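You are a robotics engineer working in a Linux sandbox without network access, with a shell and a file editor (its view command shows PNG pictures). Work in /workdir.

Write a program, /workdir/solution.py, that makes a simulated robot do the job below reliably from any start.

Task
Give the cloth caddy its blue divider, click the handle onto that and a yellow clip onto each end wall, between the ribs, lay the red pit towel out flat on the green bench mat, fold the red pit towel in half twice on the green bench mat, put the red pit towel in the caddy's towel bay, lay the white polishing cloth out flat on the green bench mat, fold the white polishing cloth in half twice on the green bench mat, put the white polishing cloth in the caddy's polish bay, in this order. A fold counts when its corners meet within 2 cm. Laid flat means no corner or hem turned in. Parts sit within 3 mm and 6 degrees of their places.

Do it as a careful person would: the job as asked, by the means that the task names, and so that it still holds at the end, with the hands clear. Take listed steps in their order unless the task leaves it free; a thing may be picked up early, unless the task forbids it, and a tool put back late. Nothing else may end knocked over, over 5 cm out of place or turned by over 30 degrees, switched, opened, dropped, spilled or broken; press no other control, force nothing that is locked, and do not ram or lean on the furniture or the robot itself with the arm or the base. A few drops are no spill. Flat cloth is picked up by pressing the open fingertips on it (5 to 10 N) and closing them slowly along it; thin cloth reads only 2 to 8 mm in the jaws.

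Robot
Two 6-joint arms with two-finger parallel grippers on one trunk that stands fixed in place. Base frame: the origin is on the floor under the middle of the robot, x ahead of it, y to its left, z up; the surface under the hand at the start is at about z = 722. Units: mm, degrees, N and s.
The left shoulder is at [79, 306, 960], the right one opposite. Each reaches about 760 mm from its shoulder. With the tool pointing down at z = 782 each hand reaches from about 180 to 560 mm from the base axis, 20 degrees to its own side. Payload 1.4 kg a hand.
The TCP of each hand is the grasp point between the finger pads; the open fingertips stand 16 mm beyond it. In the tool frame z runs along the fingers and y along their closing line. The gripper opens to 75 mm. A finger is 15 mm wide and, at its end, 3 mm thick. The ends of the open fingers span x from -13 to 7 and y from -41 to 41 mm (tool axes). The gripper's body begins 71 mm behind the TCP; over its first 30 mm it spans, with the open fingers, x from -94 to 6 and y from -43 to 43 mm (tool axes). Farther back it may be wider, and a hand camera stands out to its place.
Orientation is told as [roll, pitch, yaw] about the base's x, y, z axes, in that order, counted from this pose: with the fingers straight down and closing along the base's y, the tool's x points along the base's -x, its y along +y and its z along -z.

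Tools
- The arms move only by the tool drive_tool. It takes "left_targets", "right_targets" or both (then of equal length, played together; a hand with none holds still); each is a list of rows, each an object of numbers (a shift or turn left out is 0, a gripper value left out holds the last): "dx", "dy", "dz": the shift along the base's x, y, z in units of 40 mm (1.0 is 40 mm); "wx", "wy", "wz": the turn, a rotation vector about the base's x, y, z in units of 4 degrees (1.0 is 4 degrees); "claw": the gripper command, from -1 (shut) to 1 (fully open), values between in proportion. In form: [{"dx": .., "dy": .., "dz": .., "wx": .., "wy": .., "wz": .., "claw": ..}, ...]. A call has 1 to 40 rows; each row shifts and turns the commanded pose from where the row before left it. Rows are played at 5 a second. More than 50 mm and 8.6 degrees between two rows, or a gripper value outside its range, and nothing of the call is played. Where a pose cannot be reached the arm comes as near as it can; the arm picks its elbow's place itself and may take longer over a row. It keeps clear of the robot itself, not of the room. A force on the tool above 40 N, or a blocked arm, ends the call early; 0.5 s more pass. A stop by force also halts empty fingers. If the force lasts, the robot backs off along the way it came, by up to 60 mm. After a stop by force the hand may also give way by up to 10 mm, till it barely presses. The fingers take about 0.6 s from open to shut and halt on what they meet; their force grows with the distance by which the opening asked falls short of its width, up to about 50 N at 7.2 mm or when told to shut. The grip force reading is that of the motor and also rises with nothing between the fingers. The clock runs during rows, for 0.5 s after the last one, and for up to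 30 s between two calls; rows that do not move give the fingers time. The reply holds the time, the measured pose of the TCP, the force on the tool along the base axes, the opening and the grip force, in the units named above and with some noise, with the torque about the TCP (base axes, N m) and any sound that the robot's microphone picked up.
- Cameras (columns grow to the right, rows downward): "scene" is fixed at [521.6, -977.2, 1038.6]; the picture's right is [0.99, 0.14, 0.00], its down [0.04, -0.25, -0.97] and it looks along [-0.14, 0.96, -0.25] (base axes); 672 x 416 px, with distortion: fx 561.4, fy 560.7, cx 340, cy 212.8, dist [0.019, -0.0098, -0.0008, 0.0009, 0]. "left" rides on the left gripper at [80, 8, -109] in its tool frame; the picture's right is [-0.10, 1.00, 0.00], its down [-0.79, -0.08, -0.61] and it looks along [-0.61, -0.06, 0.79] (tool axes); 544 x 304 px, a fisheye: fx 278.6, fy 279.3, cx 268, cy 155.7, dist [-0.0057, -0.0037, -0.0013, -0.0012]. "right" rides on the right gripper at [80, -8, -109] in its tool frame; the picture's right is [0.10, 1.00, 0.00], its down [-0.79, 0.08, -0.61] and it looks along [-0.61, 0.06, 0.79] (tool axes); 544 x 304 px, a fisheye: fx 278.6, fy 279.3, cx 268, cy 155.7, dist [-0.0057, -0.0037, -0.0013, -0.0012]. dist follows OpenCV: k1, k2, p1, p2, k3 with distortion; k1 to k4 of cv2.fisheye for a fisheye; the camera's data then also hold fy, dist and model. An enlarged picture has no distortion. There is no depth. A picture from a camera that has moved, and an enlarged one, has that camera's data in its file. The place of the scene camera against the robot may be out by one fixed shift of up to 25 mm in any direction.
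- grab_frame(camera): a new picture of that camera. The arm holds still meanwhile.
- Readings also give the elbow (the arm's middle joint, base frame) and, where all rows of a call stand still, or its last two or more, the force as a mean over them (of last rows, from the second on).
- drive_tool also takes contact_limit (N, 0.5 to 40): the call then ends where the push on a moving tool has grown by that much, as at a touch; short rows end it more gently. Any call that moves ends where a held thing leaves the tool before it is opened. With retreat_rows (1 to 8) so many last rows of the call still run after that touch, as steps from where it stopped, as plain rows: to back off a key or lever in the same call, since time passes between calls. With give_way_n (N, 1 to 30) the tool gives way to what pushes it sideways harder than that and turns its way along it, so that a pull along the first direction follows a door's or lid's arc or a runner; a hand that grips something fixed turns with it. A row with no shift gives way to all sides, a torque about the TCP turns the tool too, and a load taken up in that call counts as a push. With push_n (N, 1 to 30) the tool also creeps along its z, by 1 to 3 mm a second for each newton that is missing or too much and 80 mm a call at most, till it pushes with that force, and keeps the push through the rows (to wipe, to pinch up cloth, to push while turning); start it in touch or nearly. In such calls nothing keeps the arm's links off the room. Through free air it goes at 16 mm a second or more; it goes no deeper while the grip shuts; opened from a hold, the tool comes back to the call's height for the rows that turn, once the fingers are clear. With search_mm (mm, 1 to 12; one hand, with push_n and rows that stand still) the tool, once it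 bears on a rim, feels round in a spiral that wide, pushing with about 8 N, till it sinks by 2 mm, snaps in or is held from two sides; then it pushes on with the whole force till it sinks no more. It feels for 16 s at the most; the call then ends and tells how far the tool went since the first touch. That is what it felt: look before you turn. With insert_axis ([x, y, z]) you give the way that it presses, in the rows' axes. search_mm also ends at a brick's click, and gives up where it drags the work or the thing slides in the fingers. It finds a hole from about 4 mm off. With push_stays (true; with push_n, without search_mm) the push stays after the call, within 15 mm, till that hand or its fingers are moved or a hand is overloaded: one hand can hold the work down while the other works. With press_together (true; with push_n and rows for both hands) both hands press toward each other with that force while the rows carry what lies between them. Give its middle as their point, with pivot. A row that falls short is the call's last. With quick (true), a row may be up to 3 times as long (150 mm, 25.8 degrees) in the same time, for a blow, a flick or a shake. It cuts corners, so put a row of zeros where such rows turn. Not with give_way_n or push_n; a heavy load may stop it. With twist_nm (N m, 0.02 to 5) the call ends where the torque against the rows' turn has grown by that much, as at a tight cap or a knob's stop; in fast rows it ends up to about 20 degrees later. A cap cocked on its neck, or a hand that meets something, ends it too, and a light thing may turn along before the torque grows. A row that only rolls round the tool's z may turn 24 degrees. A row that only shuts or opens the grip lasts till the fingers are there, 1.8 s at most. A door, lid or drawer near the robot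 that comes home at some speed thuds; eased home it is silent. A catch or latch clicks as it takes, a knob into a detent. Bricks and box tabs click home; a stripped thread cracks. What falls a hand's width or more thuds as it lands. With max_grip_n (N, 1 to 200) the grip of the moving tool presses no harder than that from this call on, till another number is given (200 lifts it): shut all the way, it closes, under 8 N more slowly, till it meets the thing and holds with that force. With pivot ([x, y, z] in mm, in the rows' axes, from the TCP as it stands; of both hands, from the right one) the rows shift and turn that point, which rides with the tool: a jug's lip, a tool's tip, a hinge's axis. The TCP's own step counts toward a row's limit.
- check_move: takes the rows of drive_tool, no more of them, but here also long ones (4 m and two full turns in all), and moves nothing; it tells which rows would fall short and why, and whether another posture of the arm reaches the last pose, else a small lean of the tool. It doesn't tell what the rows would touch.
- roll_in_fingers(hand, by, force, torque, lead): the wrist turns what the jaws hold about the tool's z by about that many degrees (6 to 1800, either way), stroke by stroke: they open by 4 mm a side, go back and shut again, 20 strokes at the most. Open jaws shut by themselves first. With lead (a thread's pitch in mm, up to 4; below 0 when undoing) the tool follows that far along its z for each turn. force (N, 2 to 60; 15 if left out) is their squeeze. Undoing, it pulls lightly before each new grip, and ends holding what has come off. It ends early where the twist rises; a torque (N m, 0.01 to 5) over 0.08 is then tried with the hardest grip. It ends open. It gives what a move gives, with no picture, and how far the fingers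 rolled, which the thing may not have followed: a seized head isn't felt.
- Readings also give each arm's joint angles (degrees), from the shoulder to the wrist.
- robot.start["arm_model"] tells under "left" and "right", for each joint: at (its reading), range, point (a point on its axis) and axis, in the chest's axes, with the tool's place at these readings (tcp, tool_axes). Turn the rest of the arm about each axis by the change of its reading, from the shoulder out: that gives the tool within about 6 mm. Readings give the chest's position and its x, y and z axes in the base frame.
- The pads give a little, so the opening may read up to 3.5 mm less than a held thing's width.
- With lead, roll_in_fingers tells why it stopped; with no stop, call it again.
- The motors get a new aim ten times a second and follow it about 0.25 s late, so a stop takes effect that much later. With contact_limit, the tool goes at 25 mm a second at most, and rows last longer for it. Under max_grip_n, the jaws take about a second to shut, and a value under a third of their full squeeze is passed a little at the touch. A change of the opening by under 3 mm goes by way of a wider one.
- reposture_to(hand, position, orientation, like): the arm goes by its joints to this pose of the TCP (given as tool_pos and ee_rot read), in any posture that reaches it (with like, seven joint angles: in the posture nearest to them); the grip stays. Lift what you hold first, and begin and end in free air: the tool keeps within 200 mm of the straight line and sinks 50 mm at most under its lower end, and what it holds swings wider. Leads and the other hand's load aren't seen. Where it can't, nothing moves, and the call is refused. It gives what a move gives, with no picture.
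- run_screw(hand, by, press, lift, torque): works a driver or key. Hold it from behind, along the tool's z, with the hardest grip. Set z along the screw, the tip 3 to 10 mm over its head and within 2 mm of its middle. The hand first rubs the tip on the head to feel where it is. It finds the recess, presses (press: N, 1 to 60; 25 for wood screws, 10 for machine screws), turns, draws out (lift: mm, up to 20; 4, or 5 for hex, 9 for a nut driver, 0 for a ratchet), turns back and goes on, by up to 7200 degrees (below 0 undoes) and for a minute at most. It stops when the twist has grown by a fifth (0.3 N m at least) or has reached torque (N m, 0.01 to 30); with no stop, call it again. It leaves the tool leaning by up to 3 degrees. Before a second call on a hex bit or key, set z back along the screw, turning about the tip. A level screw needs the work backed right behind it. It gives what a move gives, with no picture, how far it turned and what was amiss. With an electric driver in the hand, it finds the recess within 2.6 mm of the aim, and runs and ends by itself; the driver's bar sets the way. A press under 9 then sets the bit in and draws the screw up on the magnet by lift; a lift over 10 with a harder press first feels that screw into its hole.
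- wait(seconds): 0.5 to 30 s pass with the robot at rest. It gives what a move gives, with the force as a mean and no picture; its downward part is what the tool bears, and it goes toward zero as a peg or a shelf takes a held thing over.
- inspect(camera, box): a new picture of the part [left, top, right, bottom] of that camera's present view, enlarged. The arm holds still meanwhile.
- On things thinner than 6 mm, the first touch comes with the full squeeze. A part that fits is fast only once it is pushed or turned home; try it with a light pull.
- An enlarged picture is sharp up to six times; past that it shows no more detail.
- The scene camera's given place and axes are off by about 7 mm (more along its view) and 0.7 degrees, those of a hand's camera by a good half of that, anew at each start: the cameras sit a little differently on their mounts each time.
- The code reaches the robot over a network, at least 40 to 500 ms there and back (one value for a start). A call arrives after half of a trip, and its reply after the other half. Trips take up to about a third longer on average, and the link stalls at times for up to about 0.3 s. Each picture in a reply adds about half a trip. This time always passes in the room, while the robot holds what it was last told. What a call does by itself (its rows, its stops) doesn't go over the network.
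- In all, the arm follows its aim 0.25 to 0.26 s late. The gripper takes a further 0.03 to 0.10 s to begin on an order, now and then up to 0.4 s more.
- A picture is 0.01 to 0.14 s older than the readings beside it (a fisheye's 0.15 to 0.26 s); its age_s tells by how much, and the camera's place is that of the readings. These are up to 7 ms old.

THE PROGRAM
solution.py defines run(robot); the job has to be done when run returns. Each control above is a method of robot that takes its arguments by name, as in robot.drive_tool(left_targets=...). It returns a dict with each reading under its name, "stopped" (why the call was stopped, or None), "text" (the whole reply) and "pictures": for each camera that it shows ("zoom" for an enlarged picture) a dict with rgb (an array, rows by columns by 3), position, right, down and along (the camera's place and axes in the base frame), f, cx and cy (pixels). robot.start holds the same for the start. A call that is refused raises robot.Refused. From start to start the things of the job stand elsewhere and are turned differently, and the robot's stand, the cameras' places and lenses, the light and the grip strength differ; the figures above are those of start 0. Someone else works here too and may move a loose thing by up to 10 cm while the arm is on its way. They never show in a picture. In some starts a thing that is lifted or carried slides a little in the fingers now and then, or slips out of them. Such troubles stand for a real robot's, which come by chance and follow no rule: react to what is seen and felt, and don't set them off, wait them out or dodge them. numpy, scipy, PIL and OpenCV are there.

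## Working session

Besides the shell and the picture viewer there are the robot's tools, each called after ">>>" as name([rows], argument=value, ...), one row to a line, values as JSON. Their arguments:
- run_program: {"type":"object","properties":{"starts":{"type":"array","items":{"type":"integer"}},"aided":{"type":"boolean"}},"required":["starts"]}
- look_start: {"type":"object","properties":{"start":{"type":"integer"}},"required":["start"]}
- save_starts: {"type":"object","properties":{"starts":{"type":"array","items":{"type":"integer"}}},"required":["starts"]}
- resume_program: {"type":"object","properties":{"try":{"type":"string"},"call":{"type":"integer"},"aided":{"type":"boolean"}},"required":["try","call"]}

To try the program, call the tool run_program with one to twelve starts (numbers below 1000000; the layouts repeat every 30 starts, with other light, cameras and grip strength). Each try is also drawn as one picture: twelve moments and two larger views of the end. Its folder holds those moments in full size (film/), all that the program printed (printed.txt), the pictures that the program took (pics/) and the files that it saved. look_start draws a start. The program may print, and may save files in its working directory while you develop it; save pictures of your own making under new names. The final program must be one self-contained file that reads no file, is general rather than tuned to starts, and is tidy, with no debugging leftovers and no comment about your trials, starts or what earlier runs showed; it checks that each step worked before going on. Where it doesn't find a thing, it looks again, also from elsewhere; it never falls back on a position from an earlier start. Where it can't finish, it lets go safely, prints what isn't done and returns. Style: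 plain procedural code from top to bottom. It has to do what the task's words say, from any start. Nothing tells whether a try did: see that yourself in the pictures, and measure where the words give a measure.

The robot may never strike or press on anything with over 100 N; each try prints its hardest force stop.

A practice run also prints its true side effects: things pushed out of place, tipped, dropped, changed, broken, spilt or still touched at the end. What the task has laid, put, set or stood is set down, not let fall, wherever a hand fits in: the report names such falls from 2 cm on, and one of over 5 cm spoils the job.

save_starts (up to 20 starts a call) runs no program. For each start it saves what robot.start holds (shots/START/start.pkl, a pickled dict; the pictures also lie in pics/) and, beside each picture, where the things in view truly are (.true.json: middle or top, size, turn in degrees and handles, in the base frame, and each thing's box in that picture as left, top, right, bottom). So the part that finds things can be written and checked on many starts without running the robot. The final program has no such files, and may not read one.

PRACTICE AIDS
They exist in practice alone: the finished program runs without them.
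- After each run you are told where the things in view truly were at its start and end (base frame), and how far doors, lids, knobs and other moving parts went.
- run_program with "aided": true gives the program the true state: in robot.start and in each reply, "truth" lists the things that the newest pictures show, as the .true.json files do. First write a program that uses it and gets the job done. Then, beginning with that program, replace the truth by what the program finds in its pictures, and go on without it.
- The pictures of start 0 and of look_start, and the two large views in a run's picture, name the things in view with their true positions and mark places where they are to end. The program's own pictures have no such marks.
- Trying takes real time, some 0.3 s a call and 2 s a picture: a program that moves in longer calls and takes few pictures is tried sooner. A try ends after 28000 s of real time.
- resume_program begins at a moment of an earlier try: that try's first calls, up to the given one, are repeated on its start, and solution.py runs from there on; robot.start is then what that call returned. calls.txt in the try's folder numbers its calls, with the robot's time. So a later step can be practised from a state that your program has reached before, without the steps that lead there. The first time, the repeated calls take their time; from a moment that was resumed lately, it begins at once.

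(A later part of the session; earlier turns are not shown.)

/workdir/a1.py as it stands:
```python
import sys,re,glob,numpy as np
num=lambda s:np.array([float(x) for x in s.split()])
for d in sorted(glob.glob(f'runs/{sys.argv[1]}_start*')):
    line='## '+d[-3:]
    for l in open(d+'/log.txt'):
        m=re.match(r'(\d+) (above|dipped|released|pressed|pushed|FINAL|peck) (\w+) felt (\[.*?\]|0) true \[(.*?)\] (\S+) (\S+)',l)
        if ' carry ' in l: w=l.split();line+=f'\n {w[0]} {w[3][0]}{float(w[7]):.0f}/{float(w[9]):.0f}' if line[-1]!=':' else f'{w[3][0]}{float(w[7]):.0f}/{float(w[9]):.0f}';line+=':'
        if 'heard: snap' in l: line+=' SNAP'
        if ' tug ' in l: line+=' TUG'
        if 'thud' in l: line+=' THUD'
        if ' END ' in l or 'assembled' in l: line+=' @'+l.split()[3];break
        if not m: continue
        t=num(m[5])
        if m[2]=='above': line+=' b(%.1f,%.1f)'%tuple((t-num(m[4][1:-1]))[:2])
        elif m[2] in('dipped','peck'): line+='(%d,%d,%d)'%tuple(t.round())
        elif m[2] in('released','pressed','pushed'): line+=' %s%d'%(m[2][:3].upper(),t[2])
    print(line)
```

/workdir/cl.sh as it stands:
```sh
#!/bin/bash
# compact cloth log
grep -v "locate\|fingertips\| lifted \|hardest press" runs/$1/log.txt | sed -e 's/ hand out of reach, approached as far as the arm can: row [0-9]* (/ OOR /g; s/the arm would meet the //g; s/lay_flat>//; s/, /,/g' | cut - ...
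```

>>> run_program(starts=[269,150,198,205,181,187,191,209,213,227,232,230], aided=true)

```text
start 269: the program ran to its end; ended at 1504 s after 650 calls; force stops 2, the hardest at 40 N; side effects: none; picture: runs/025_start269/film.png
truly, at the start (base frame, mm): blue divider middle [675.0, -150.0, 757.0], turned -90.0 degrees; carrying handle middle [372.0, 44.0, 736.0], turned -93.0 degrees; yellow label clip middle [462.0, 81.0, 735.0], turned -90.0 degrees; yellow label clip middle [462.0, 5.0, 735.0], turned -90.0 degrees; red pit towel middle [635.0, -517.0, 739.0], its own corners [[559.0, -485.0, 725.0], [549.0, -585.0, 730.0], [741.0, -541.0, 725.0], [686.0, -376.0, 727.0]], 46% lying open; green bench mat top [485.0, -225.0, 724.0], turned -90.0 degrees; caddy's towel bay top [599.0, 43.0, 726.0], turned -90.0 degrees; white polishing cloth middle [416.0, -490.0, 740.0], its own corners [[330.0, -437.0, 746.0], [343.0, -491.0, 742.0], [487.0, -530.0, 723.0], [468.0, -404.0, 723.0]], 25% lying open; caddy's polish bay top [421.0, 43.0, 726.0], turned -90.0 degrees; cloth caddy middle [510.0, 43.0, 744.0], turned -90.0 degrees; green club t-shirt middle [467.0, 307.0, 748.0], its own corners (two of the hem, then the upper outer ends) [[574.0, 255.0, 724.0], [479.0, 350.0, 724.0], [476.0, 319.0, 728.0], [511.0, 218.0, 723.0]], the middle of its top edge [401.0, 322.0, 726.0], 22% lying open
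truly, at the end (base frame, mm): blue divider middle [566.0, 61.0, 762.0], turned -62.0 degrees; carrying handle middle [588.0, 77.0, 776.0], turned -62.0 degrees; yellow label clip middle [386.0, 57.0, 762.0], turned -89.0 degrees; yellow label clip middle [741.0, 67.0, 768.0], turned -90.0 degrees; red pit towel middle [605.0, 62.0, 744.0], its own corners [[577.0, 13.0, 762.0], [594.0, 11.0, 765.0], [561.0, 5.0, 739.0], [563.0, 12.0, 734.0]], 23% lying open; green bench mat top [485.0, -225.0, 724.0], turned -90.0 degrees; caddy's towel bay top [653.0, 64.0, 726.0], turned -88.0 degrees; white polishing cloth middle [410.0, -227.0, 732.0], its own corners [[439.0, -84.0, 734.0], [379.0, -232.0, 733.0], [374.0, -369.0, 726.0], [524.0, -179.0, 735.0]], 46% lying open; caddy's polish bay top [475.0, 59.0, 726.0], turned -88.0 degrees; green club t-shirt middle [467.0, 307.0, 748.0], its own corners (two of the hem, then the upper outer ends) [[574.0, 255.0, 724.0], [479.0, 350.0, 724.0], [476.0, 319.0, 728.0], [511.0, 218.0, 723.0]], the middle of its top edge [401.0, 322.0, 726.0], 22% lying open; cloth caddy middle [564.0, 61.0, 744.0], turned -88.0 degrees
The red pit towel is folded; its corners measure 17 mm apart, give or take 5.

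start 150: the program ran to its end; ended at 1343 s after 521 calls; force stops 0; side effects: none; picture: runs/025_start150/film.png
truly, at the start (base frame, mm): blue divider middle [625.0, -100.0, 757.0], turned -90.0 degrees; carrying handle middle [335.0, 93.0, 736.0], turned -90.0 degrees; yellow label clip middle [412.0, 131.0, 735.0], turned -90.0 degrees; yellow label clip middle [426.0, 54.0, 735.0], turned 91.0 degrees; red pit towel middle [673.0, -449.0, 739.0], its own corners [[630.0, -424.0, 725.0], [612.0, -538.0, 728.0], [759.0, -400.0, 725.0], [642.0, -322.0, 726.0]], 40% lying open; green bench mat top [435.0, -175.0, 724.0], turned -90.0 degrees; caddy's towel bay top [549.0, 93.0, 726.0], turned -90.0 degrees; white polishing cloth middle [355.0, -444.0, 739.0], its own corners [[276.0, -385.0, 742.0], [272.0, -447.0, 736.0], [431.0, -481.0, 723.0], [404.0, -357.0, 723.0]], 25% lying open; caddy's polish bay top [371.0, 93.0, 726.0], turned -90.0 degrees; green club t-shirt middle [418.0, 356.0, 748.0], its own corners (two of the hem, then the upper outer ends) [[524.0, 305.0, 724.0], [429.0, 400.0, 724.0], [426.0, 369.0, 728.0], [461.0, 267.0, 723.0]], the middle of its top edge [352.0, 372.0, 726.0], 22% lying open; folded blue t-shirt middle [688.0, 364.0, 753.0], turned -89.0 degrees; folded blue t-shirt middle [685.0, 367.0, 732.0], turned -91.0 degrees; cloth caddy middle [460.0, 93.0, 744.0], turned -90.0 degrees
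truly, at the end (base frame, mm): blue divider middle [460.0, 93.0, 757.0], turned -90.0 degrees; carrying handle middle [460.0, 93.0, 788.0], turned -89.0 degrees; yellow label clip middle [283.0, 92.0, 761.0], turned -90.0 degrees; yellow label clip middle [638.0, 93.0, 761.0], turned 90.0 degrees; red pit towel middle [549.0, 95.0, 740.0], its own corners [[484.0, 34.0, 732.0], [484.0, 32.0, 741.0], [485.0, 47.0, 752.0], [489.0, 41.0, 729.0]], 26% lying open; green bench mat top [435.0, -175.0, 724.0], turned -90.0 degrees; caddy's towel bay top [549.0, 93.0, 726.0], turned -90.0 degrees; white polishing cloth middle [365.0, 107.0, 736.0], its own corners [[300.0, 103.0, 727.0], [308.0, 23.0, 742.0], [313.0, 16.0, 733.0], [315.0, 88.0, 729.0]], 28% lying open; caddy's polish bay top [371.0, 93.0, 726.0], turned -90.0 degrees; green club t-shirt middle [418.0, 356.0, 748.0], its own corners (two of the hem, then the upper outer ends) [[524.0, 305.0, 724.0], [429.0, 400.0, 724.0], [426.0, 369.0, 728.0], [461.0, 267.0, 723.0]], the middle of its top edge [352.0, 372.0, 726.0], 22% lying open; cloth caddy middle [460.0, 93.0, 744.0], turned -90.0 degrees
The red pit towel is folded; its corners measure 14 mm apart, give or take 5.
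The white polishing cloth is folded; its corners measure 12 mm apart, give or take 5.

start 198: the program ran to its end; ended at 1236 s after 553 calls; force stops 1, the hardest at 40 N; side effects: none; picture: runs/025_start198/film.png
truly, at the start (base frame, mm): blue divider middle [575.0, -100.0, 757.0], turned -90.0 degrees; carrying handle middle [285.0, 93.0, 736.0], turned -90.0 degrees; yellow label clip middle [362.0, 131.0, 735.0], turned -90.0 degrees; yellow label clip middle [362.0, 55.0, 735.0], turned -90.0 degrees; red pit towel middle [618.0, -464.0, 739.0], its own corners [[551.0, -411.0, 725.0], [516.0, -502.0, 727.0], [718.0, -496.0, 726.0], [689.0, -332.0, 726.0]], 48% lying open; green bench mat top [385.0, -175.0, 724.0], turned -90.0 degrees; caddy's towel bay top [499.0, 93.0, 726.0], turned -90.0 degrees; white polishing cloth middle [303.0, -451.0, 738.0], its own corners [[233.0, -398.0, 726.0], [237.0, -466.0, 744.0], [375.0, -479.0, 723.0], [357.0, -363.0, 723.0]], 25% lying open; caddy's polish bay top [321.0, 93.0, 726.0], turned -90.0 degrees; cloth caddy middle [410.0, 93.0, 744.0], turned -90.0 degrees; green club t-shirt middle [367.0, 357.0, 748.0], its own corners (two of the hem, then the upper outer ends) [[474.0, 305.0, 724.0], [379.0, 400.0, 724.0], [376.0, 369.0, 728.0], [411.0, 268.0, 723.0]], the middle of its top edge [301.0, 372.0, 726.0], 22% lying open
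truly, at the end (base frame, mm): blue divider middle [411.0, 90.0, 757.0], turned -91.0 degrees; carrying handle middle [411.0, 90.0, 788.0], turned -90.0 degrees; yellow label clip middle [233.0, 92.0, 761.0], turned 89.0 degrees; yellow label clip middle [588.0, 89.0, 761.0], turned -91.0 degrees; red pit towel middle [499.0, 93.0, 740.0], its own corners [[442.0, 29.0, 729.0], [442.0, 47.0, 754.0], [437.0, 25.0, 743.0], [450.0, 22.0, 732.0]], 25% lying open; green bench mat top [385.0, -175.0, 724.0], turned -90.0 degrees; caddy's towel bay top [500.0, 90.0, 726.0], turned -91.0 degrees; white polishing cloth middle [314.0, 108.0, 734.0], its own corners [[259.0, 50.0, 729.0], [273.0, 36.0, 727.0], [255.0, 50.0, 738.0], [240.0, 92.0, 727.0]], 26% lying open; caddy's polish bay top [322.0, 92.0, 726.0], turned -91.0 degrees; green club t-shirt middle [367.0, 357.0, 748.0], its own corners (two of the hem, then the upper outer ends) [[474.0, 305.0, 724.0], [379.0, 400.0, 724.0], [376.0, 369.0, 728.0], [411.0, 268.0, 723.0]], the middle of its top edge [301.0, 372.0, 726.0], 22% lying open; cloth caddy middle [411.0, 91.0, 744.0], turned -91.0 degrees; folded blue t-shirt middle [638.0, 364.0, 753.0], turned -89.0 degrees; folded blue t-shirt middle [635.0, 368.0, 732.0], turned -91.0 degrees
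The red pit towel is folded; its corners measure 18 mm apart, give or take 5.
The white polishing cloth is folded; its corners measure 14 mm apart, give or take 5.

start 205: the program ran to its end; ended at 1521 s after 632 calls; force stops 1, the hardest at 40 N; side effects: none; picture: runs/025_start205/film.png
truly, at the start (base frame, mm): blue divider middle [625.0, -200.0, 757.0], turned -90.0 degrees; carrying handle middle [346.0, -19.0, 736.0], turned -2.0 degrees; yellow label clip middle [412.0, 31.0, 735.0], turned -90.0 degrees; yellow label clip middle [412.0, -45.0, 735.0], turned -90.0 degrees; red pit towel middle [623.0, -510.0, 738.0], its own corners [[530.0, -505.0, 725.0], [543.0, -595.0, 731.0], [728.0, -508.0, 726.0], [676.0, -386.0, 726.0]], 47% lying open; green bench mat top [435.0, -275.0, 724.0], turned -90.0 degrees; caddy's towel bay top [549.0, -7.0, 726.0], turned -90.0 degrees; white polishing cloth middle [359.0, -521.0, 739.0], its own corners [[279.0, -474.0, 723.0], [274.0, -536.0, 733.0], [444.0, -551.0, 723.0], [451.0, -475.0, 735.0]], 25% lying open; caddy's polish bay top [371.0, -7.0, 726.0], turned -90.0 degrees; green club t-shirt middle [417.0, 257.0, 748.0], its own corners (two of the hem, then the upper outer ends) [[524.0, 205.0, 724.0], [429.0, 300.0, 724.0], [426.0, 269.0, 728.0], [461.0, 168.0, 723.0]], the middle of its top edge [351.0, 272.0, 726.0], 22% lying open; folded blue t-shirt middle [688.0, 264.0, 753.0], turned -89.0 degrees; folded blue t-shirt middle [685.0, 268.0, 732.0], turned -91.0 degrees; cloth caddy middle [460.0, -7.0, 744.0], turned -90.0 degrees
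truly, at the end (base frame, mm): blue divider middle [467.0, 27.0, 733.0], turned -122.0 degrees; carrying handle middle [493.0, 10.0, 737.0], turned -122.0 degrees; yellow label clip middle [302.0, -7.0, 761.0], turned -79.0 degrees; yellow label clip middle [651.0, 60.0, 761.0], turned -79.0 degrees; red pit towel middle [544.0, 14.0, 745.0], its own corners [[485.0, -45.0, 742.0], [487.0, -47.0, 734.0], [484.0, -37.0, 737.0], [490.0, -45.0, 753.0]], 23% lying open; green bench mat top [435.0, -275.0, 724.0], turned -90.0 degrees; caddy's towel bay top [564.0, 44.0, 726.0], turned -79.0 degrees; white polishing cloth middle [359.0, -521.0, 739.0], its own corners [[279.0, -474.0, 723.0], [274.0, -537.0, 733.0], [444.0, -551.0, 723.0], [451.0, -475.0, 735.0]], 25% lying open; caddy's polish bay top [389.0, 10.0, 726.0], turned -79.0 degrees; green club t-shirt middle [417.0, 257.0, 748.0], its own corners (two of the hem, then the upper outer ends) [[524.0, 205.0, 724.0], [429.0, 300.0, 724.0], [426.0, 269.0, 728.0], [461.0, 168.0, 723.0]], the middle of its top edge [351.0, 272.0, 726.0], 22% lying open; cloth caddy middle [476.0, 27.0, 744.0], turned -79.0 degrees
The red pit towel is folded; its corners measure 10 mm apart, give or take 5.

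start 181: the program ran to its end; ended at 1130 s after 342 calls; force stops 1, the hardest at 40 N; side effects: none; picture: runs/025_start181/film.png
truly, at the start (base frame, mm): blue divider middle [575.0, -150.0, 757.0], turned -90.0 degrees; carrying handle middle [285.0, 43.0, 736.0], turned -90.0 degrees; yellow label clip middle [347.0, 64.0, 735.0], turned 147.0 degrees; yellow label clip middle [362.0, 5.0, 735.0], turned -90.0 degrees; red pit towel middle [607.0, -461.0, 740.0], its own corners [[581.0, -412.0, 726.0], [517.0, -519.0, 725.0], [729.0, -517.0, 727.0], [652.0, -339.0, 726.0]], 44% lying open; green bench mat top [385.0, -225.0, 724.0], turned -90.0 degrees; caddy's towel bay top [499.0, 43.0, 726.0], turned -90.0 degrees; white polishing cloth middle [372.0, -487.0, 737.0], its own corners [[312.0, -423.0, 723.0], [294.0, -476.0, 736.0], [440.0, -542.0, 723.0], [450.0, -437.0, 723.0]], 26% lying open; caddy's polish bay top [321.0, 43.0, 726.0], turned -90.0 degrees; green club t-shirt middle [367.0, 307.0, 748.0], its own corners (two of the hem, then the upper outer ends) [[474.0, 255.0, 724.0], [379.0, 350.0, 724.0], [376.0, 319.0, 728.0], [411.0, 218.0, 723.0]], the middle of its top edge [301.0, 322.0, 726.0], 22% lying open; folded blue t-shirt middle [638.0, 314.0, 753.0], turned -89.0 degrees; folded blue t-shirt middle [635.0, 318.0, 732.0], turned -91.0 degrees; cloth caddy middle [410.0, 43.0, 744.0], turned -90.0 degrees
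truly, at the end (base frame, mm): blue divider middle [573.0, -150.0, 757.0], turned -90.0 degrees; carrying handle middle [272.0, 39.0, 736.0], turned -90.0 degrees; yellow label clip middle [334.0, 60.0, 735.0], turned 148.0 degrees; yellow label clip middle [349.0, 1.0, 735.0], turned -90.0 degrees; red pit towel middle [607.0, -461.0, 740.0], its own corners [[581.0, -412.0, 726.0], [517.0, -519.0, 725.0], [729.0, -517.0, 727.0], [652.0, -339.0, 726.0]], 44% lying open; green bench mat top [385.0, -225.0, 724.0], turned -90.0 degrees; caddy's towel bay top [486.0, 40.0, 726.0], turned -90.0 degrees; white polishing cloth middle [438.0, -217.0, 731.0], its own corners [[354.0, -115.0, 727.0], [341.0, -322.0, 726.0], [492.0, -337.0, 746.0], [496.0, -103.0, 735.0]], 67% lying open; caddy's polish bay top [308.0, 39.0, 726.0], turned -90.0 degrees; green club t-shirt middle [367.0, 307.0, 748.0], its own corners (two of the hem, then the upper outer ends) [[474.0, 255.0, 724.0], [379.0, 350.0, 724.0], [376.0, 319.0, 728.0], [411.0, 218.0, 723.0]], the middle of its top edge [301.0, 322.0, 726.0], 22% lying open; cloth caddy middle [397.0, 39.0, 744.0], turned -90.0 degrees; folded blue t-shirt middle [638.0, 314.0, 753.0], turned -89.0 degrees; folded blue t-shirt middle [635.0, 318.0, 732.0], turned -91.0 degrees

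start 187: the program ran to its end; ended at 1298 s after 477 calls; force stops 1, the hardest at 47 N; side effects: none; picture: runs/025_start187/film.png
truly, at the start (base frame, mm): blue divider middle [575.0, -100.0, 757.0], turned -90.0 degrees; carrying handle middle [288.0, 76.0, 736.0], turned -16.0 degrees; yellow label clip middle [363.0, 91.0, 735.0], turned -122.0 degrees; yellow label clip middle [368.0, 32.0, 735.0], turned -1.0 degrees; red pit towel middle [593.0, -452.0, 738.0], its own corners [[523.0, -432.0, 725.0], [518.0, -536.0, 731.0], [710.0, -531.0, 726.0], [622.0, -299.0, 726.0]], 51% lying open; green bench mat top [385.0, -175.0, 724.0], turned -90.0 degrees; caddy's towel bay top [499.0, 93.0, 726.0], turned -90.0 degrees; white polishing cloth middle [303.0, -438.0, 738.0], its own corners [[223.0, -394.0, 727.0], [225.0, -476.0, 737.0], [374.0, -443.0, 723.0], [337.0, -344.0, 723.0]], 27% lying open; caddy's polish bay top [321.0, 93.0, 726.0], turned -90.0 degrees; cloth caddy middle [410.0, 93.0, 744.0], turned -90.0 degrees; green club t-shirt middle [368.0, 356.0, 748.0], its own corners (two of the hem, then the upper outer ends) [[474.0, 305.0, 724.0], [379.0, 400.0, 724.0], [376.0, 369.0, 728.0], [411.0, 267.0, 723.0]], the middle of its top edge [302.0, 372.0, 726.0], 22% lying open
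truly, at the end (base frame, mm): blue divider middle [575.0, -100.0, 757.0], turned -90.0 degrees; carrying handle middle [288.0, 76.0, 736.0], turned -16.0 degrees; yellow label clip middle [363.0, 91.0, 735.0], turned -122.0 degrees; yellow label clip middle [368.0, 32.0, 735.0], turned -1.0 degrees; red pit towel middle [593.0, -452.0, 738.0], its own corners [[523.0, -432.0, 725.0], [518.0, -536.0, 731.0], [710.0, -531.0, 726.0], [622.0, -299.0, 726.0]], 51% lying open; green bench mat top [385.0, -175.0, 724.0], turned -90.0 degrees; caddy's towel bay top [499.0, 93.0, 726.0], turned -90.0 degrees; white polishing cloth middle [475.0, -206.0, 734.0], its own corners [[517.0, -279.0, 744.0], [398.0, -228.0, 734.0], [391.0, -87.0, 737.0], [450.0, -166.0, 737.0]], 36% lying open; caddy's polish bay top [321.0, 93.0, 726.0], turned -90.0 degrees; green club t-shirt middle [368.0, 356.0, 748.0], its own corners (two of the hem, then the upper outer ends) [[474.0, 305.0, 724.0], [379.0, 400.0, 724.0], [376.0, 369.0, 728.0], [411.0, 267.0, 723.0]], the middle of its top edge [302.0, 372.0, 726.0], 22% lying open; cloth caddy middle [410.0, 93.0, 744.0], turned -90.0 degrees; folded blue t-shirt middle [638.0, 364.0, 753.0], turned -89.0 degrees; folded blue t-shirt middle [635.0, 367.0, 732.0], turned -91.0 degrees

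start 191: the program ran to its end; ended at 1360 s after 491 calls; force stops 0; side effects: none; picture: runs/025_start191/film.png
truly, at the start (base frame, mm): blue divider middle [625.0, -150.0, 757.0], turned -90.0 degrees; carrying handle middle [365.0, 57.0, 736.0], turned -88.0 degrees; yellow label clip middle [412.0, 81.0, 735.0], turned -90.0 degrees; yellow label clip middle [412.0, 5.0, 735.0], turned -90.0 degrees; red pit towel middle [630.0, -479.0, 735.0], its own corners [[547.0, -436.0, 725.0], [519.0, -520.0, 731.0], [718.0, -506.0, 725.0], [717.0, -349.0, 725.0]], 54% lying open; green bench mat top [435.0, -225.0, 724.0], turned -90.0 degrees; caddy's towel bay top [549.0, 43.0, 726.0], turned -90.0 degrees; white polishing cloth middle [400.0, -476.0, 739.0], its own corners [[330.0, -419.0, 735.0], [319.0, -478.0, 739.0], [472.0, -505.0, 723.0], [443.0, -386.0, 725.0]], 25% lying open; caddy's polish bay top [371.0, 43.0, 726.0], turned -90.0 degrees; green club t-shirt middle [418.0, 306.0, 748.0], its own corners (two of the hem, then the upper outer ends) [[524.0, 255.0, 724.0], [429.0, 350.0, 724.0], [426.0, 319.0, 728.0], [461.0, 217.0, 723.0]], the middle of its top edge [352.0, 322.0, 726.0], 22% lying open; folded blue t-shirt middle [688.0, 314.0, 753.0], turned -89.0 degrees; folded blue t-shirt middle [685.0, 317.0, 732.0], turned -91.0 degrees; cloth caddy middle [460.0, 43.0, 744.0], turned -90.0 degrees
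truly, at the end (base frame, mm): blue divider middle [625.0, -150.0, 757.0], turned -90.0 degrees; carrying handle middle [366.0, 56.0, 736.0], turned -87.0 degrees; yellow label clip middle [413.0, 80.0, 735.0], turned -90.0 degrees; yellow label clip middle [413.0, 4.0, 735.0], turned -90.0 degrees; red pit towel middle [630.0, -479.0, 735.0], its own corners [[547.0, -436.0, 725.0], [519.0, -520.0, 731.0], [718.0, -506.0, 725.0], [717.0, -349.0, 725.0]], 54% lying open; green bench mat top [435.0, -225.0, 724.0], turned -90.0 degrees; caddy's towel bay top [550.0, 43.0, 726.0], turned -90.0 degrees; white polishing cloth middle [422.0, -223.0, 727.0], its own corners [[317.0, -347.0, 728.0], [297.0, -93.0, 725.0], [545.0, -99.0, 727.0], [543.0, -356.0, 725.0]], 92% lying open; caddy's polish bay top [372.0, 42.0, 726.0], turned -90.0 degrees; green club t-shirt middle [418.0, 306.0, 748.0], its own corners (two of the hem, then the upper outer ends) [[524.0, 255.0, 724.0], [429.0, 350.0, 724.0], [426.0, 319.0, 728.0], [461.0, 217.0, 723.0]], the middle of its top edge [352.0, 322.0, 726.0], 22% lying open; cloth caddy middle [461.0, 42.0, 744.0], turned -90.0 degrees

start 209: the program ran to its end; ended at 1267 s after 448 calls; force stops 0; side effects: none; picture: runs/025_start209/film.png
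truly, at the start (base frame, mm): blue divider middle [675.0, -150.0, 757.0], turned -90.0 degrees; carrying handle middle [372.0, 44.0, 736.0], turned -93.0 degrees; yellow label clip middle [462.0, 81.0, 735.0], turned -90.0 degrees; yellow label clip middle [462.0, 5.0, 735.0], turned -90.0 degrees; red pit towel middle [635.0, -517.0, 739.0], its own corners [[559.0, -485.0, 725.0], [549.0, -585.0, 730.0], [741.0, -541.0, 725.0], [686.0, -376.0, 727.0]], 46% lying open; green bench mat top [485.0, -225.0, 724.0], turned -90.0 degrees; caddy's towel bay top [599.0, 43.0, 726.0], turned -90.0 degrees; white polishing cloth middle [416.0, -490.0, 740.0], its own corners [[330.0, -437.0, 746.0], [343.0, -491.0, 742.0], [487.0, -530.0, 723.0], [468.0, -404.0, 723.0]], 25% lying open; caddy's polish bay top [421.0, 43.0, 726.0], turned -90.0 degrees; green club t-shirt middle [467.0, 307.0, 748.0], its own corners (two of the hem, then the upper outer ends) [[574.0, 255.0, 724.0], [479.0, 350.0, 724.0], [476.0, 319.0, 728.0], [511.0, 218.0, 723.0]], the middle of its top edge [401.0, 322.0, 726.0], 22% lying open; folded blue t-shirt middle [738.0, 314.0, 753.0], turned -89.0 degrees; folded blue t-shirt middle [735.0, 318.0, 732.0], turned -91.0 degrees; cloth caddy middle [510.0, 43.0, 744.0], turned -90.0 degrees
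truly, at the end (base frame, mm): blue divider middle [675.0, -150.0, 757.0], turned -90.0 degrees; carrying handle middle [372.0, 43.0, 736.0], turned -93.0 degrees; yellow label clip middle [462.0, 80.0, 735.0], turned -90.0 degrees; yellow label clip middle [462.0, 4.0, 735.0], turned -90.0 degrees; red pit towel middle [635.0, -517.0, 739.0], its own corners [[559.0, -485.0, 725.0], [549.0, -585.0, 730.0], [741.0, -541.0, 725.0], [686.0, -376.0, 727.0]], 46% lying open; green bench mat top [485.0, -225.0, 724.0], turned -90.0 degrees; caddy's towel bay top [599.0, 42.0, 726.0], turned -90.0 degrees; white polishing cloth middle [592.0, 33.0, 739.0], its own corners [[540.0, -24.0, 750.0], [537.0, -21.0, 729.0], [548.0, -23.0, 733.0], [533.0, -6.0, 748.0]], 23% lying open; caddy's polish bay top [421.0, 42.0, 726.0], turned -90.0 degrees; cloth caddy middle [510.0, 42.0, 744.0], turned -90.0 degrees; green club t-shirt middle [467.0, 307.0, 748.0], its own corners (two of the hem, then the upper outer ends) [[574.0, 255.0, 724.0], [479.0, 350.0, 724.0], [476.0, 319.0, 728.0], [511.0, 218.0, 723.0]], the middle of its top edge [401.0, 322.0, 726.0], 22% lying open; folded blue t-shirt middle [738.0, 314.0, 753.0], turned -89.0 degrees; folded blue t-shirt middle [735.0, 318.0, 732.0], turned -91.0 degrees

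start 213: the program ran to its end; ended at 721 s after 268 calls; force stops 0; side effects: none; picture: runs/025_start213/film.png
truly, at the start (base frame, mm): blue divider middle [575.0, -150.0, 757.0], turned -90.0 degrees; carrying handle middle [285.0, 43.0, 736.0], turned -90.0 degrees; yellow label clip middle [362.0, 81.0, 735.0], turned -90.0 degrees; yellow label clip middle [377.0, -8.0, 735.0], turned -49.0 degrees; red pit towel middle [543.0, -477.0, 737.0], its own corners [[452.0, -440.0, 725.0], [441.0, -527.0, 730.0], [644.0, -511.0, 725.0], [623.0, -349.0, 727.0]], 52% lying open; green bench mat top [385.0, -225.0, 724.0], turned -90.0 degrees; caddy's towel bay top [499.0, 43.0, 726.0], turned -90.0 degrees; white polishing cloth middle [320.0, -480.0, 740.0], its own corners [[242.0, -424.0, 723.0], [245.0, -488.0, 739.0], [408.0, -521.0, 723.0], [392.0, -417.0, 741.0]], 27% lying open; caddy's polish bay top [321.0, 43.0, 726.0], turned -90.0 degrees; cloth caddy middle [410.0, 43.0, 744.0], turned -90.0 degrees; green club t-shirt middle [368.0, 306.0, 748.0], its own corners (two of the hem, then the upper outer ends) [[474.0, 255.0, 724.0], [379.0, 350.0, 724.0], [376.0, 319.0, 728.0], [411.0, 217.0, 723.0]], the middle of its top edge [302.0, 322.0, 726.0], 22% lying open
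truly, at the end (base frame, mm): blue divider middle [575.0, -150.0, 757.0], turned -90.0 degrees; carrying handle middle [285.0, 43.0, 736.0], turned -90.0 degrees; yellow label clip middle [362.0, 81.0, 735.0], turned -90.0 degrees; yellow label clip middle [377.0, -8.0, 735.0], turned -49.0 degrees; red pit towel middle [543.0, -476.0, 737.0], its own corners [[452.0, -439.0, 725.0], [441.0, -528.0, 730.0], [644.0, -511.0, 725.0], [626.0, -349.0, 726.0]], 52% lying open; green bench mat top [385.0, -225.0, 724.0], turned -90.0 degrees; caddy's towel bay top [499.0, 43.0, 726.0], turned -90.0 degrees; white polishing cloth middle [389.0, -216.0, 728.0], its own corners [[490.0, -92.0, 725.0], [493.0, -343.0, 725.0], [262.0, -343.0, 726.0], [275.0, -93.0, 735.0]], 90% lying open; caddy's polish bay top [321.0, 43.0, 726.0], turned -90.0 degrees; green club t-shirt middle [368.0, 306.0, 748.0], its own corners (two of the hem, then the upper outer ends) [[474.0, 255.0, 724.0], [379.0, 350.0, 724.0], [376.0, 319.0, 728.0], [411.0, 217.0, 723.0]], the middle of its top edge [302.0, 322.0, 726.0], 22% lying open; cloth caddy middle [410.0, 43.0, 744.0], turned -90.0 degrees; folded blue t-shirt middle [638.0, 314.0, 753.0], turned -89.0 degrees; folded blue t-shirt middle [635.0, 317.0, 732.0], turned -91.0 degrees

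start 227: the program ran to its end; ended at 1217 s after 435 calls; force stops 0; side effects: none; picture: runs/025_start227/film.png
truly, at the start (base frame, mm): blue divider middle [675.0, -100.0, 757.0], turned -90.0 degrees; carrying handle middle [385.0, 93.0, 736.0], turned -90.0 degrees; yellow label clip middle [444.0, 110.0, 735.0], turned 76.0 degrees; yellow label clip middle [444.0, 49.0, 735.0], turned -61.0 degrees; red pit towel middle [667.0, -418.0, 738.0], its own corners [[597.0, -383.0, 725.0], [585.0, -501.0, 727.0], [770.0, -434.0, 725.0], [707.0, -272.0, 727.0]], 47% lying open; green bench mat top [485.0, -175.0, 724.0], turned -90.0 degrees; caddy's towel bay top [599.0, 93.0, 726.0], turned -90.0 degrees; white polishing cloth middle [445.0, -463.0, 740.0], its own corners [[356.0, -418.0, 741.0], [363.0, -482.0, 737.0], [518.0, -490.0, 723.0], [494.0, -371.0, 723.0]], 26% lying open; caddy's polish bay top [421.0, 93.0, 726.0], turned -90.0 degrees; green club t-shirt middle [468.0, 356.0, 748.0], its own corners (two of the hem, then the upper outer ends) [[574.0, 305.0, 724.0], [479.0, 400.0, 724.0], [476.0, 369.0, 728.0], [511.0, 267.0, 723.0]], the middle of its top edge [402.0, 372.0, 726.0], 22% lying open; cloth caddy middle [510.0, 93.0, 744.0], turned -90.0 degrees
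truly, at the end (base frame, mm): blue divider middle [675.0, -100.0, 757.0], turned -90.0 degrees; carrying handle middle [386.0, 117.0, 736.0], turned -94.0 degrees; yellow label clip middle [446.0, 130.0, 735.0], turned 72.0 degrees; yellow label clip middle [441.0, 69.0, 735.0], turned -65.0 degrees; red pit towel middle [667.0, -418.0, 738.0], its own corners [[597.0, -383.0, 725.0], [585.0, -501.0, 727.0], [770.0, -434.0, 725.0], [707.0, -272.0, 727.0]], 47% lying open; green bench mat top [485.0, -175.0, 724.0], turned -90.0 degrees; caddy's towel bay top [599.0, 102.0, 726.0], turned -94.0 degrees; white polishing cloth middle [469.0, -166.0, 731.0], its own corners [[314.0, -246.0, 724.0], [396.0, -82.0, 725.0], [566.0, -46.0, 730.0], [553.0, -280.0, 726.0]], 64% lying open; caddy's polish bay top [422.0, 115.0, 726.0], turned -94.0 degrees; green club t-shirt middle [468.0, 356.0, 748.0], its own corners (two of the hem, then the upper outer ends) [[574.0, 305.0, 724.0], [479.0, 400.0, 724.0], [476.0, 369.0, 728.0], [511.0, 267.0, 723.0]], the middle of its top edge [402.0, 372.0, 726.0], 22% lying open; cloth caddy middle [510.0, 108.0, 744.0], turned -94.0 degrees

start 232: the program ran to its end; ended at 1028 s after 349 calls; force stops 0; side effects: none; picture: runs/025_start232/film.png
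truly, at the start (base frame, mm): blue divider middle [575.0, -100.0, 757.0], turned -90.0 degrees; carrying handle middle [257.0, 110.0, 736.0], turned -72.0 degrees; yellow label clip middle [362.0, 131.0, 735.0], turned -90.0 degrees; yellow label clip middle [366.0, 74.0, 735.0], turned 37.0 degrees; red pit towel middle [548.0, -412.0, 736.0], its own corners [[470.0, -382.0, 725.0], [464.0, -488.0, 728.0], [684.0, -469.0, 728.0], [582.0, -262.0, 726.0]], 55% lying open; green bench mat top [385.0, -175.0, 724.0], turned -90.0 degrees; caddy's towel bay top [499.0, 93.0, 726.0], turned -90.0 degrees; white polishing cloth middle [331.0, -421.0, 739.0], its own corners [[241.0, -374.0, 744.0], [254.0, -421.0, 737.0], [407.0, -455.0, 723.0], [379.0, -337.0, 726.0]], 24% lying open; caddy's polish bay top [321.0, 93.0, 726.0], turned -90.0 degrees; green club t-shirt middle [368.0, 356.0, 748.0], its own corners (two of the hem, then the upper outer ends) [[474.0, 305.0, 724.0], [379.0, 400.0, 724.0], [376.0, 369.0, 728.0], [411.0, 267.0, 723.0]], the middle of its top edge [302.0, 372.0, 726.0], 22% lying open; folded blue t-shirt middle [638.0, 364.0, 753.0], turned -89.0 degrees; folded blue t-shirt middle [635.0, 367.0, 732.0], turned -91.0 degrees; cloth caddy middle [410.0, 93.0, 744.0], turned -90.0 degrees
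truly, at the end (base frame, mm): blue divider middle [575.0, -100.0, 757.0], turned -90.0 degrees; carrying handle middle [257.0, 110.0, 736.0], turned -72.0 degrees; yellow label clip middle [362.0, 131.0, 735.0], turned -90.0 degrees; yellow label clip middle [366.0, 74.0, 735.0], turned 37.0 degrees; red pit towel middle [474.0, -268.0, 737.0], its own corners [[446.0, -200.0, 740.0], [334.0, -184.0, 730.0], [438.0, -290.0, 727.0], [550.0, -310.0, 729.0]], 40% lying open; green bench mat top [385.0, -175.0, 724.0], turned -90.0 degrees; caddy's towel bay top [499.0, 93.0, 726.0], turned -90.0 degrees; white polishing cloth middle [458.0, -176.0, 742.0], its own corners [[329.0, -107.0, 737.0], [377.0, -216.0, 748.0], [574.0, -282.0, 725.0], [455.0, -79.0, 736.0]], 45% lying open; caddy's polish bay top [321.0, 93.0, 726.0], turned -90.0 degrees; green club t-shirt middle [368.0, 356.0, 748.0], its own corners (two of the hem, then the upper outer ends) [[474.0, 305.0, 724.0], [379.0, 400.0, 724.0], [376.0, 369.0, 728.0], [411.0, 267.0, 723.0]], the middle of its top edge [302.0, 372.0, 726.0], 22% lying open; cloth caddy middle [410.0, 93.0, 744.0], turned -90.0 degrees; folded blue t-shirt middle [638.0, 364.0, 753.0], turned -89.0 degrees; folded blue t-shirt middle [635.0, 367.0, 732.0], turned -91.0 degrees

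start 230: the program ran to its end; ended at 1381 s after 498 calls; force stops 1, the hardest at 40 N; side effects: none; picture: runs/025_start230/film.png
truly, at the start (base frame, mm): blue divider middle [625.0, -150.0, 757.0], turned -90.0 degrees; carrying handle middle [333.0, 35.0, 736.0], turned -177.0 degrees; yellow label clip middle [417.0, 57.0, 735.0], turned 59.0 degrees; yellow label clip middle [412.0, 5.0, 735.0], turned -90.0 degrees; red pit towel middle [644.0, -502.0, 739.0], its own corners [[600.0, -476.0, 725.0], [582.0, -592.0, 729.0], [739.0, -449.0, 725.0], [610.0, -377.0, 726.0]], 40% lying open; green bench mat top [435.0, -225.0, 724.0], turned -90.0 degrees; caddy's towel bay top [549.0, 43.0, 726.0], turned -90.0 degrees; white polishing cloth middle [348.0, -461.0, 739.0], its own corners [[256.0, -415.0, 739.0], [264.0, -469.0, 732.0], [429.0, -504.0, 723.0], [404.0, -379.0, 725.0]], 27% lying open; caddy's polish bay top [371.0, 43.0, 726.0], turned -90.0 degrees; green club t-shirt middle [418.0, 306.0, 748.0], its own corners (two of the hem, then the upper outer ends) [[524.0, 255.0, 724.0], [429.0, 350.0, 724.0], [426.0, 319.0, 728.0], [461.0, 217.0, 723.0]], the middle of its top edge [352.0, 322.0, 726.0], 22% lying open; folded blue t-shirt middle [688.0, 314.0, 753.0], turned -89.0 degrees; folded blue t-shirt middle [685.0, 317.0, 732.0], turned -91.0 degrees; cloth caddy middle [460.0, 43.0, 744.0], turned -90.0 degrees
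truly, at the end (base frame, mm): blue divider middle [625.0, -150.0, 757.0], turned -90.0 degrees; carrying handle middle [333.0, 38.0, 736.0], turned -177.0 degrees; yellow label clip middle [417.0, 59.0, 735.0], turned 58.0 degrees; yellow label clip middle [411.0, 8.0, 735.0], turned -91.0 degrees; red pit towel middle [644.0, -502.0, 739.0], its own corners [[600.0, -476.0, 725.0], [582.0, -592.0, 729.0], [739.0, -449.0, 725.0], [610.0, -377.0, 726.0]], 40% lying open; green bench mat top [435.0, -225.0, 724.0], turned -90.0 degrees; caddy's towel bay top [549.0, 44.0, 726.0], turned -91.0 degrees; white polishing cloth middle [388.0, -300.0, 731.0], its own corners [[335.0, -324.0, 733.0], [336.0, -343.0, 726.0], [335.0, -375.0, 725.0], [335.0, -367.0, 747.0]], 27% lying open; caddy's polish bay top [371.0, 46.0, 726.0], turned -91.0 degrees; green club t-shirt middle [418.0, 306.0, 748.0], its own corners (two of the hem, then the upper outer ends) [[524.0, 255.0, 724.0], [429.0, 350.0, 724.0], [426.0, 319.0, 728.0], [461.0, 217.0, 723.0]], the middle of its top edge [352.0, 322.0, 726.0], 22% lying open; cloth caddy middle [460.0, 45.0, 744.0], turned -91.0 degrees
```

```bash
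cd /workdir; cp -r src src_025; for s in 269 205; do echo "#### $s"; ./cl.sh 025_start$s 170 | grep -E "=====|STACK|stow|bay|TEXT|EXC|TROUBLE|Error|LATE|END|roll" | grep -v "left the tool\|snap" | sed 's/put_away>//; s/lay_and_fold>//'; done; python3 a1.py 025 | cut -c1-200 | grep -A4 "## 269\|## 150\|## 198\|## 205"
```

```text
#### 269
40 ===== divider 0 66.9
86 ===== handle 0 136.9
124 ===== clip -1 193.6
152 ===== clip 1 239.0
197 TEXT mount>made_fast>press_home>send ['stopped in row 7 (left hand): the arm was blocked (hand on something outside); the commanded pose is now the measured one']
211 TEXT mount>made_fast>press_home>send ['stopped in row 4 (left hand): the arm was blocked (hand on something outside); the commanded pose is now the measured one']
224 TEXT mount>made_fast>press_home>send ['stopped in row 4 (left hand): the arm was blocked (hand on something outside); the commanded pose is now the measured one']
238 TEXT mount>made_fast>press_home>send ['stopped in row 9 (left hand): the force on the tool passed its limit at 40 N (the readings are from after the stop); the comman
263 TROUBLE Traceback (most recent call last):
    log('=====',n,e,S['reply']['time_s']);mount(h,n,e)
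    raise RuntimeError(f'no loose {name} was found standing upright')
RuntimeError: no loose clip was found standing upright
263 ===== assembled 420.1
278 TEXT spread>drop_cloth>send ['heard: pop']
280 roll out [44.3 15.7]
302 ===== fold red 529.7 (-5,-11)
334 ===== fold2 608.9 55 [56,56,8.4,1.3,8]
341 STACK fold gap 20 (5,1)(9,-1)(-10,-6) z [ 4  9 16 24] 0.26
344 STACK seen gap 20 (5,1)(9,-1)(-10,-6) z [ 4  9 16 24] 0.26 est 18 (0,1)(2,3)(9,-2)(-9,-5)(9,-2)(8,-1) stroke (0,0)
367 roll out [48.3 34.6]
371 TEXT roll_out>draw_along>send ['stopped in row 4 (left hand): the force on the tool passed its limit at 40 N (the readings are from after the st
381 ===== fold red 755.9 (-5,-11)
406 ===== fold2 812.3 55 [56,56,8.4,1.3,8]
415 STACK fold gap 19 (3,-8)(1,-8)(-16,-8) z [ 3 11 20 25] 0.27
418 STACK seen gap 19 (3,-8)(1,-8)(-16,-8) z [ 3 11 20 25] 0.27 est 16 (-2,4)(2,-6)(1,-7)(-15,-7)(1,-9)(-4,0) stroke (2,0)
421 stow 11.55 right [-0.0 -1.0  0.0] 102.71
424 STACK stowed gap 35 (-29,-19)(-15,-18)(-4,-7) z [87 42 55 96] 0.19
426 bay 0.34812826 0
426 STACK settled gap 28 (-27,-8)(-16,-11)(-5,-9) z [82 30 46 91] 0.19
426 ===== done 863.6
470 ===== fold white 987.8 (-2,-9)
494 ===== fold2 1039.7 49 [56,56,1.8,1,8]
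504 STACK fold gap 23 (3,-6)(-9,-6)(-19,-13) z [ 1  2 23 31] 0.27
547 ===== fold white 1199.7 (-2,-9)
571 ===== fold2 1252.4 49 [56,56,1.8,1,8]
582 STACK fold gap 18 (1,-5)(-5,-8)(-17,-4) z [ 1  9 22 27] 0.26
650 LATE
650 END sim 1503.4 real 2987.28 cpu 52.39
#### 205
34 ===== divider 0 59.2
67 ===== handle 0 109.8
91 ===== clip -1 146.2
114 ===== clip 1 181.5
161 ===== assembled 268.5
196 roll out [52.0 43.0]
210 roll out [39.2 67.2]
228 TEXT tidy>pull_out>draw_along>send ['stopped in row 5 (left hand): the force on the tool passed its limit at 40 N (the readings are from after t
258 roll out [24.0  4.5]
265 roll out [42.7  4.7]
280 roll out [48.0 51.3]
287 roll out [55.3 53.2]
333 ===== fold red 754.9 (-5,-11)
359 ===== fold2 812.9 55 [56,56,8.4,1.3,8]
368 STACK fold gap 28 (0,-5)(1,12)(-21,14) z [ 3 10 12 17] 0.28
371 STACK seen gap 28 (0,-5)(1,12)(-21,14) z [ 3 10 12 17] 0.28 est 31 (-1,2)(5,-9)(0,12)(-18,12)(2,9)(0,11) stroke (14,-12)
378 STACK seen gap 26 (9,-13)(12,3)(-8,7) z [ 3  9 11 16] 0.27 est 25 (-3,3)(12,-13)(12,6)(-6,6)(12,2)(12,3) stroke (2,-4)
450 ===== fold red 1042.2 (-5,-11)
486 ===== fold2 1116.1 55 [56,56,8.4,1.3,8]
494 STACK fold gap 24 (-5,2)(5,-2)(-19,0) z [ 3 10 17 28] 0.26
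497 STACK seen gap 24 (-5,2)(5,-2)(-19,0) z [ 3 10 17 28] 0.26 est 24 (-2,-4)(0,1)(7,-4)(-17,2)(7,-4)(5,-2) stroke (0,0)
573 ===== fold red 1384.0 (-5,-11)
595 ===== fold2 1439.3 55 [56,56,8.4,1.3,8]
603 STACK fold gap 11 (5,-6)(5,-3)(-6,-4) z [ 4  8 13 20] 0.26
606 STACK seen gap 11 (5,-6)(5,-3)(-6,-4) z [ 4  8 13 20] 0.26 est 10 (1,2)(4,-7)(5,-3)(-5,-3)(5,-6)(2,-4) stroke (0,0)
609 stow 2.14 right [ 0.0 -1.0  0.0] 95.21
612 STACK stowed gap 12 (8,-7)(8,-2)(-2,0) z [55 59 64 71] 0.24
614 bay 0.7742427 4
621 bay 0.5748977 17
628 bay 0.6032466 0
628 STACK settled gap 10 (10,-3)(8,-1)(8,-6) z [13 10 18 29] 0.23
628 ===== done 1515.3
632 LATE
632 END sim 1521.0 real 3193.93 cpu 61.29
## 150
 37 d70/36: b(-1.9,0.0)(0,1,42)(-3,-2,38)(-1,1,33) PUS1 REL0
 72 h20/-0: b(0.3,0.3)(2,2,9) SNAP(1,0,1) REL0
 100 c11/-0: b(-0.7,0.3)(-2,0,14)(0,0,4) SNAP PUS0 REL0
 126 c36/38: b(2.0,0.7)(2,0,17)(-1,1,6) PUS5 TUG REL1 SNAP PRE0 @264.1
--
## 198
 37 d70/36: b(-0.9,0.6)(-1,3,39)(-1,3,39)(0,2,38)(0,1,37)(0,-1,33) PUS0 REL0
 79 h20/-0: b(-0.3,-1.8)(-1,-2,10) SNAP(-1,-1,1) REL0
 107 c11/-0:c36/-0: b(0.6,-1.0)(0,-1,12)(0,-1,6) PUS6 REL1 SNAP PRE0
 150 c36/32: b(2.5,0.0)(1,2,13)(3,1,14)(4,0,14)(4,0,14)(3,1,14)(1,2,12)(1,1,12)(0,2,14)(-1,2,14)(0,3,14)(2,3,12)(2,3,12)(2,2,11)(2,1,11)(1,-1,5) PUS5 REL1 SNAP PRE0 @299.2
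## 205
 37 d70/36: b(-1.7,0.7)(-1,-1,40)(-1,-1,37)(-1,0,33) PUS0 REL0
 72 h20/16: b(-0.2,0.4)(-1,0,11) SNAP(0,1,1) REL0
 96 c11/-0: b(2.3,-0.1)(2,-1,15)(-1,1,3) SNAP PUS0 REL0
 119 c11/-0:c36/54: b(-1.2,-0.1)(-2,-2,14)(-1,-2,13)(-2,-1,13)(-2,1,10) PUS1 REL1 SNAP PRE0 @268.5
--
## 269
 43 d70/48: b(-1.7,-0.8)(-1,-1,40)(-2,0,38)(-2,0,38)(-3,0,38)(-3,0,38)(-3,0,37)(-3,0,37)(-4,1,37)(-4,2,37)(-3,2,36) PUS0 REL0
 91 h20/16: b(0.0,3.1)(-4,6,10)(0,4,10)(0,2,10)(0,1,9) SNAP(-2,-1,0) REL0
 129 c11/-0: b(0.0,0.6)(2,-2,14)(-1,0,2) PUS1 REL1 SNAP PRE0
 157 c36/32:c36/54: b(-1.4,0.4)(-1,-2,14)(0,-2,12) PUS11 REL7 PRE7 PRE7 PRE7 PRE7 @420.1
```

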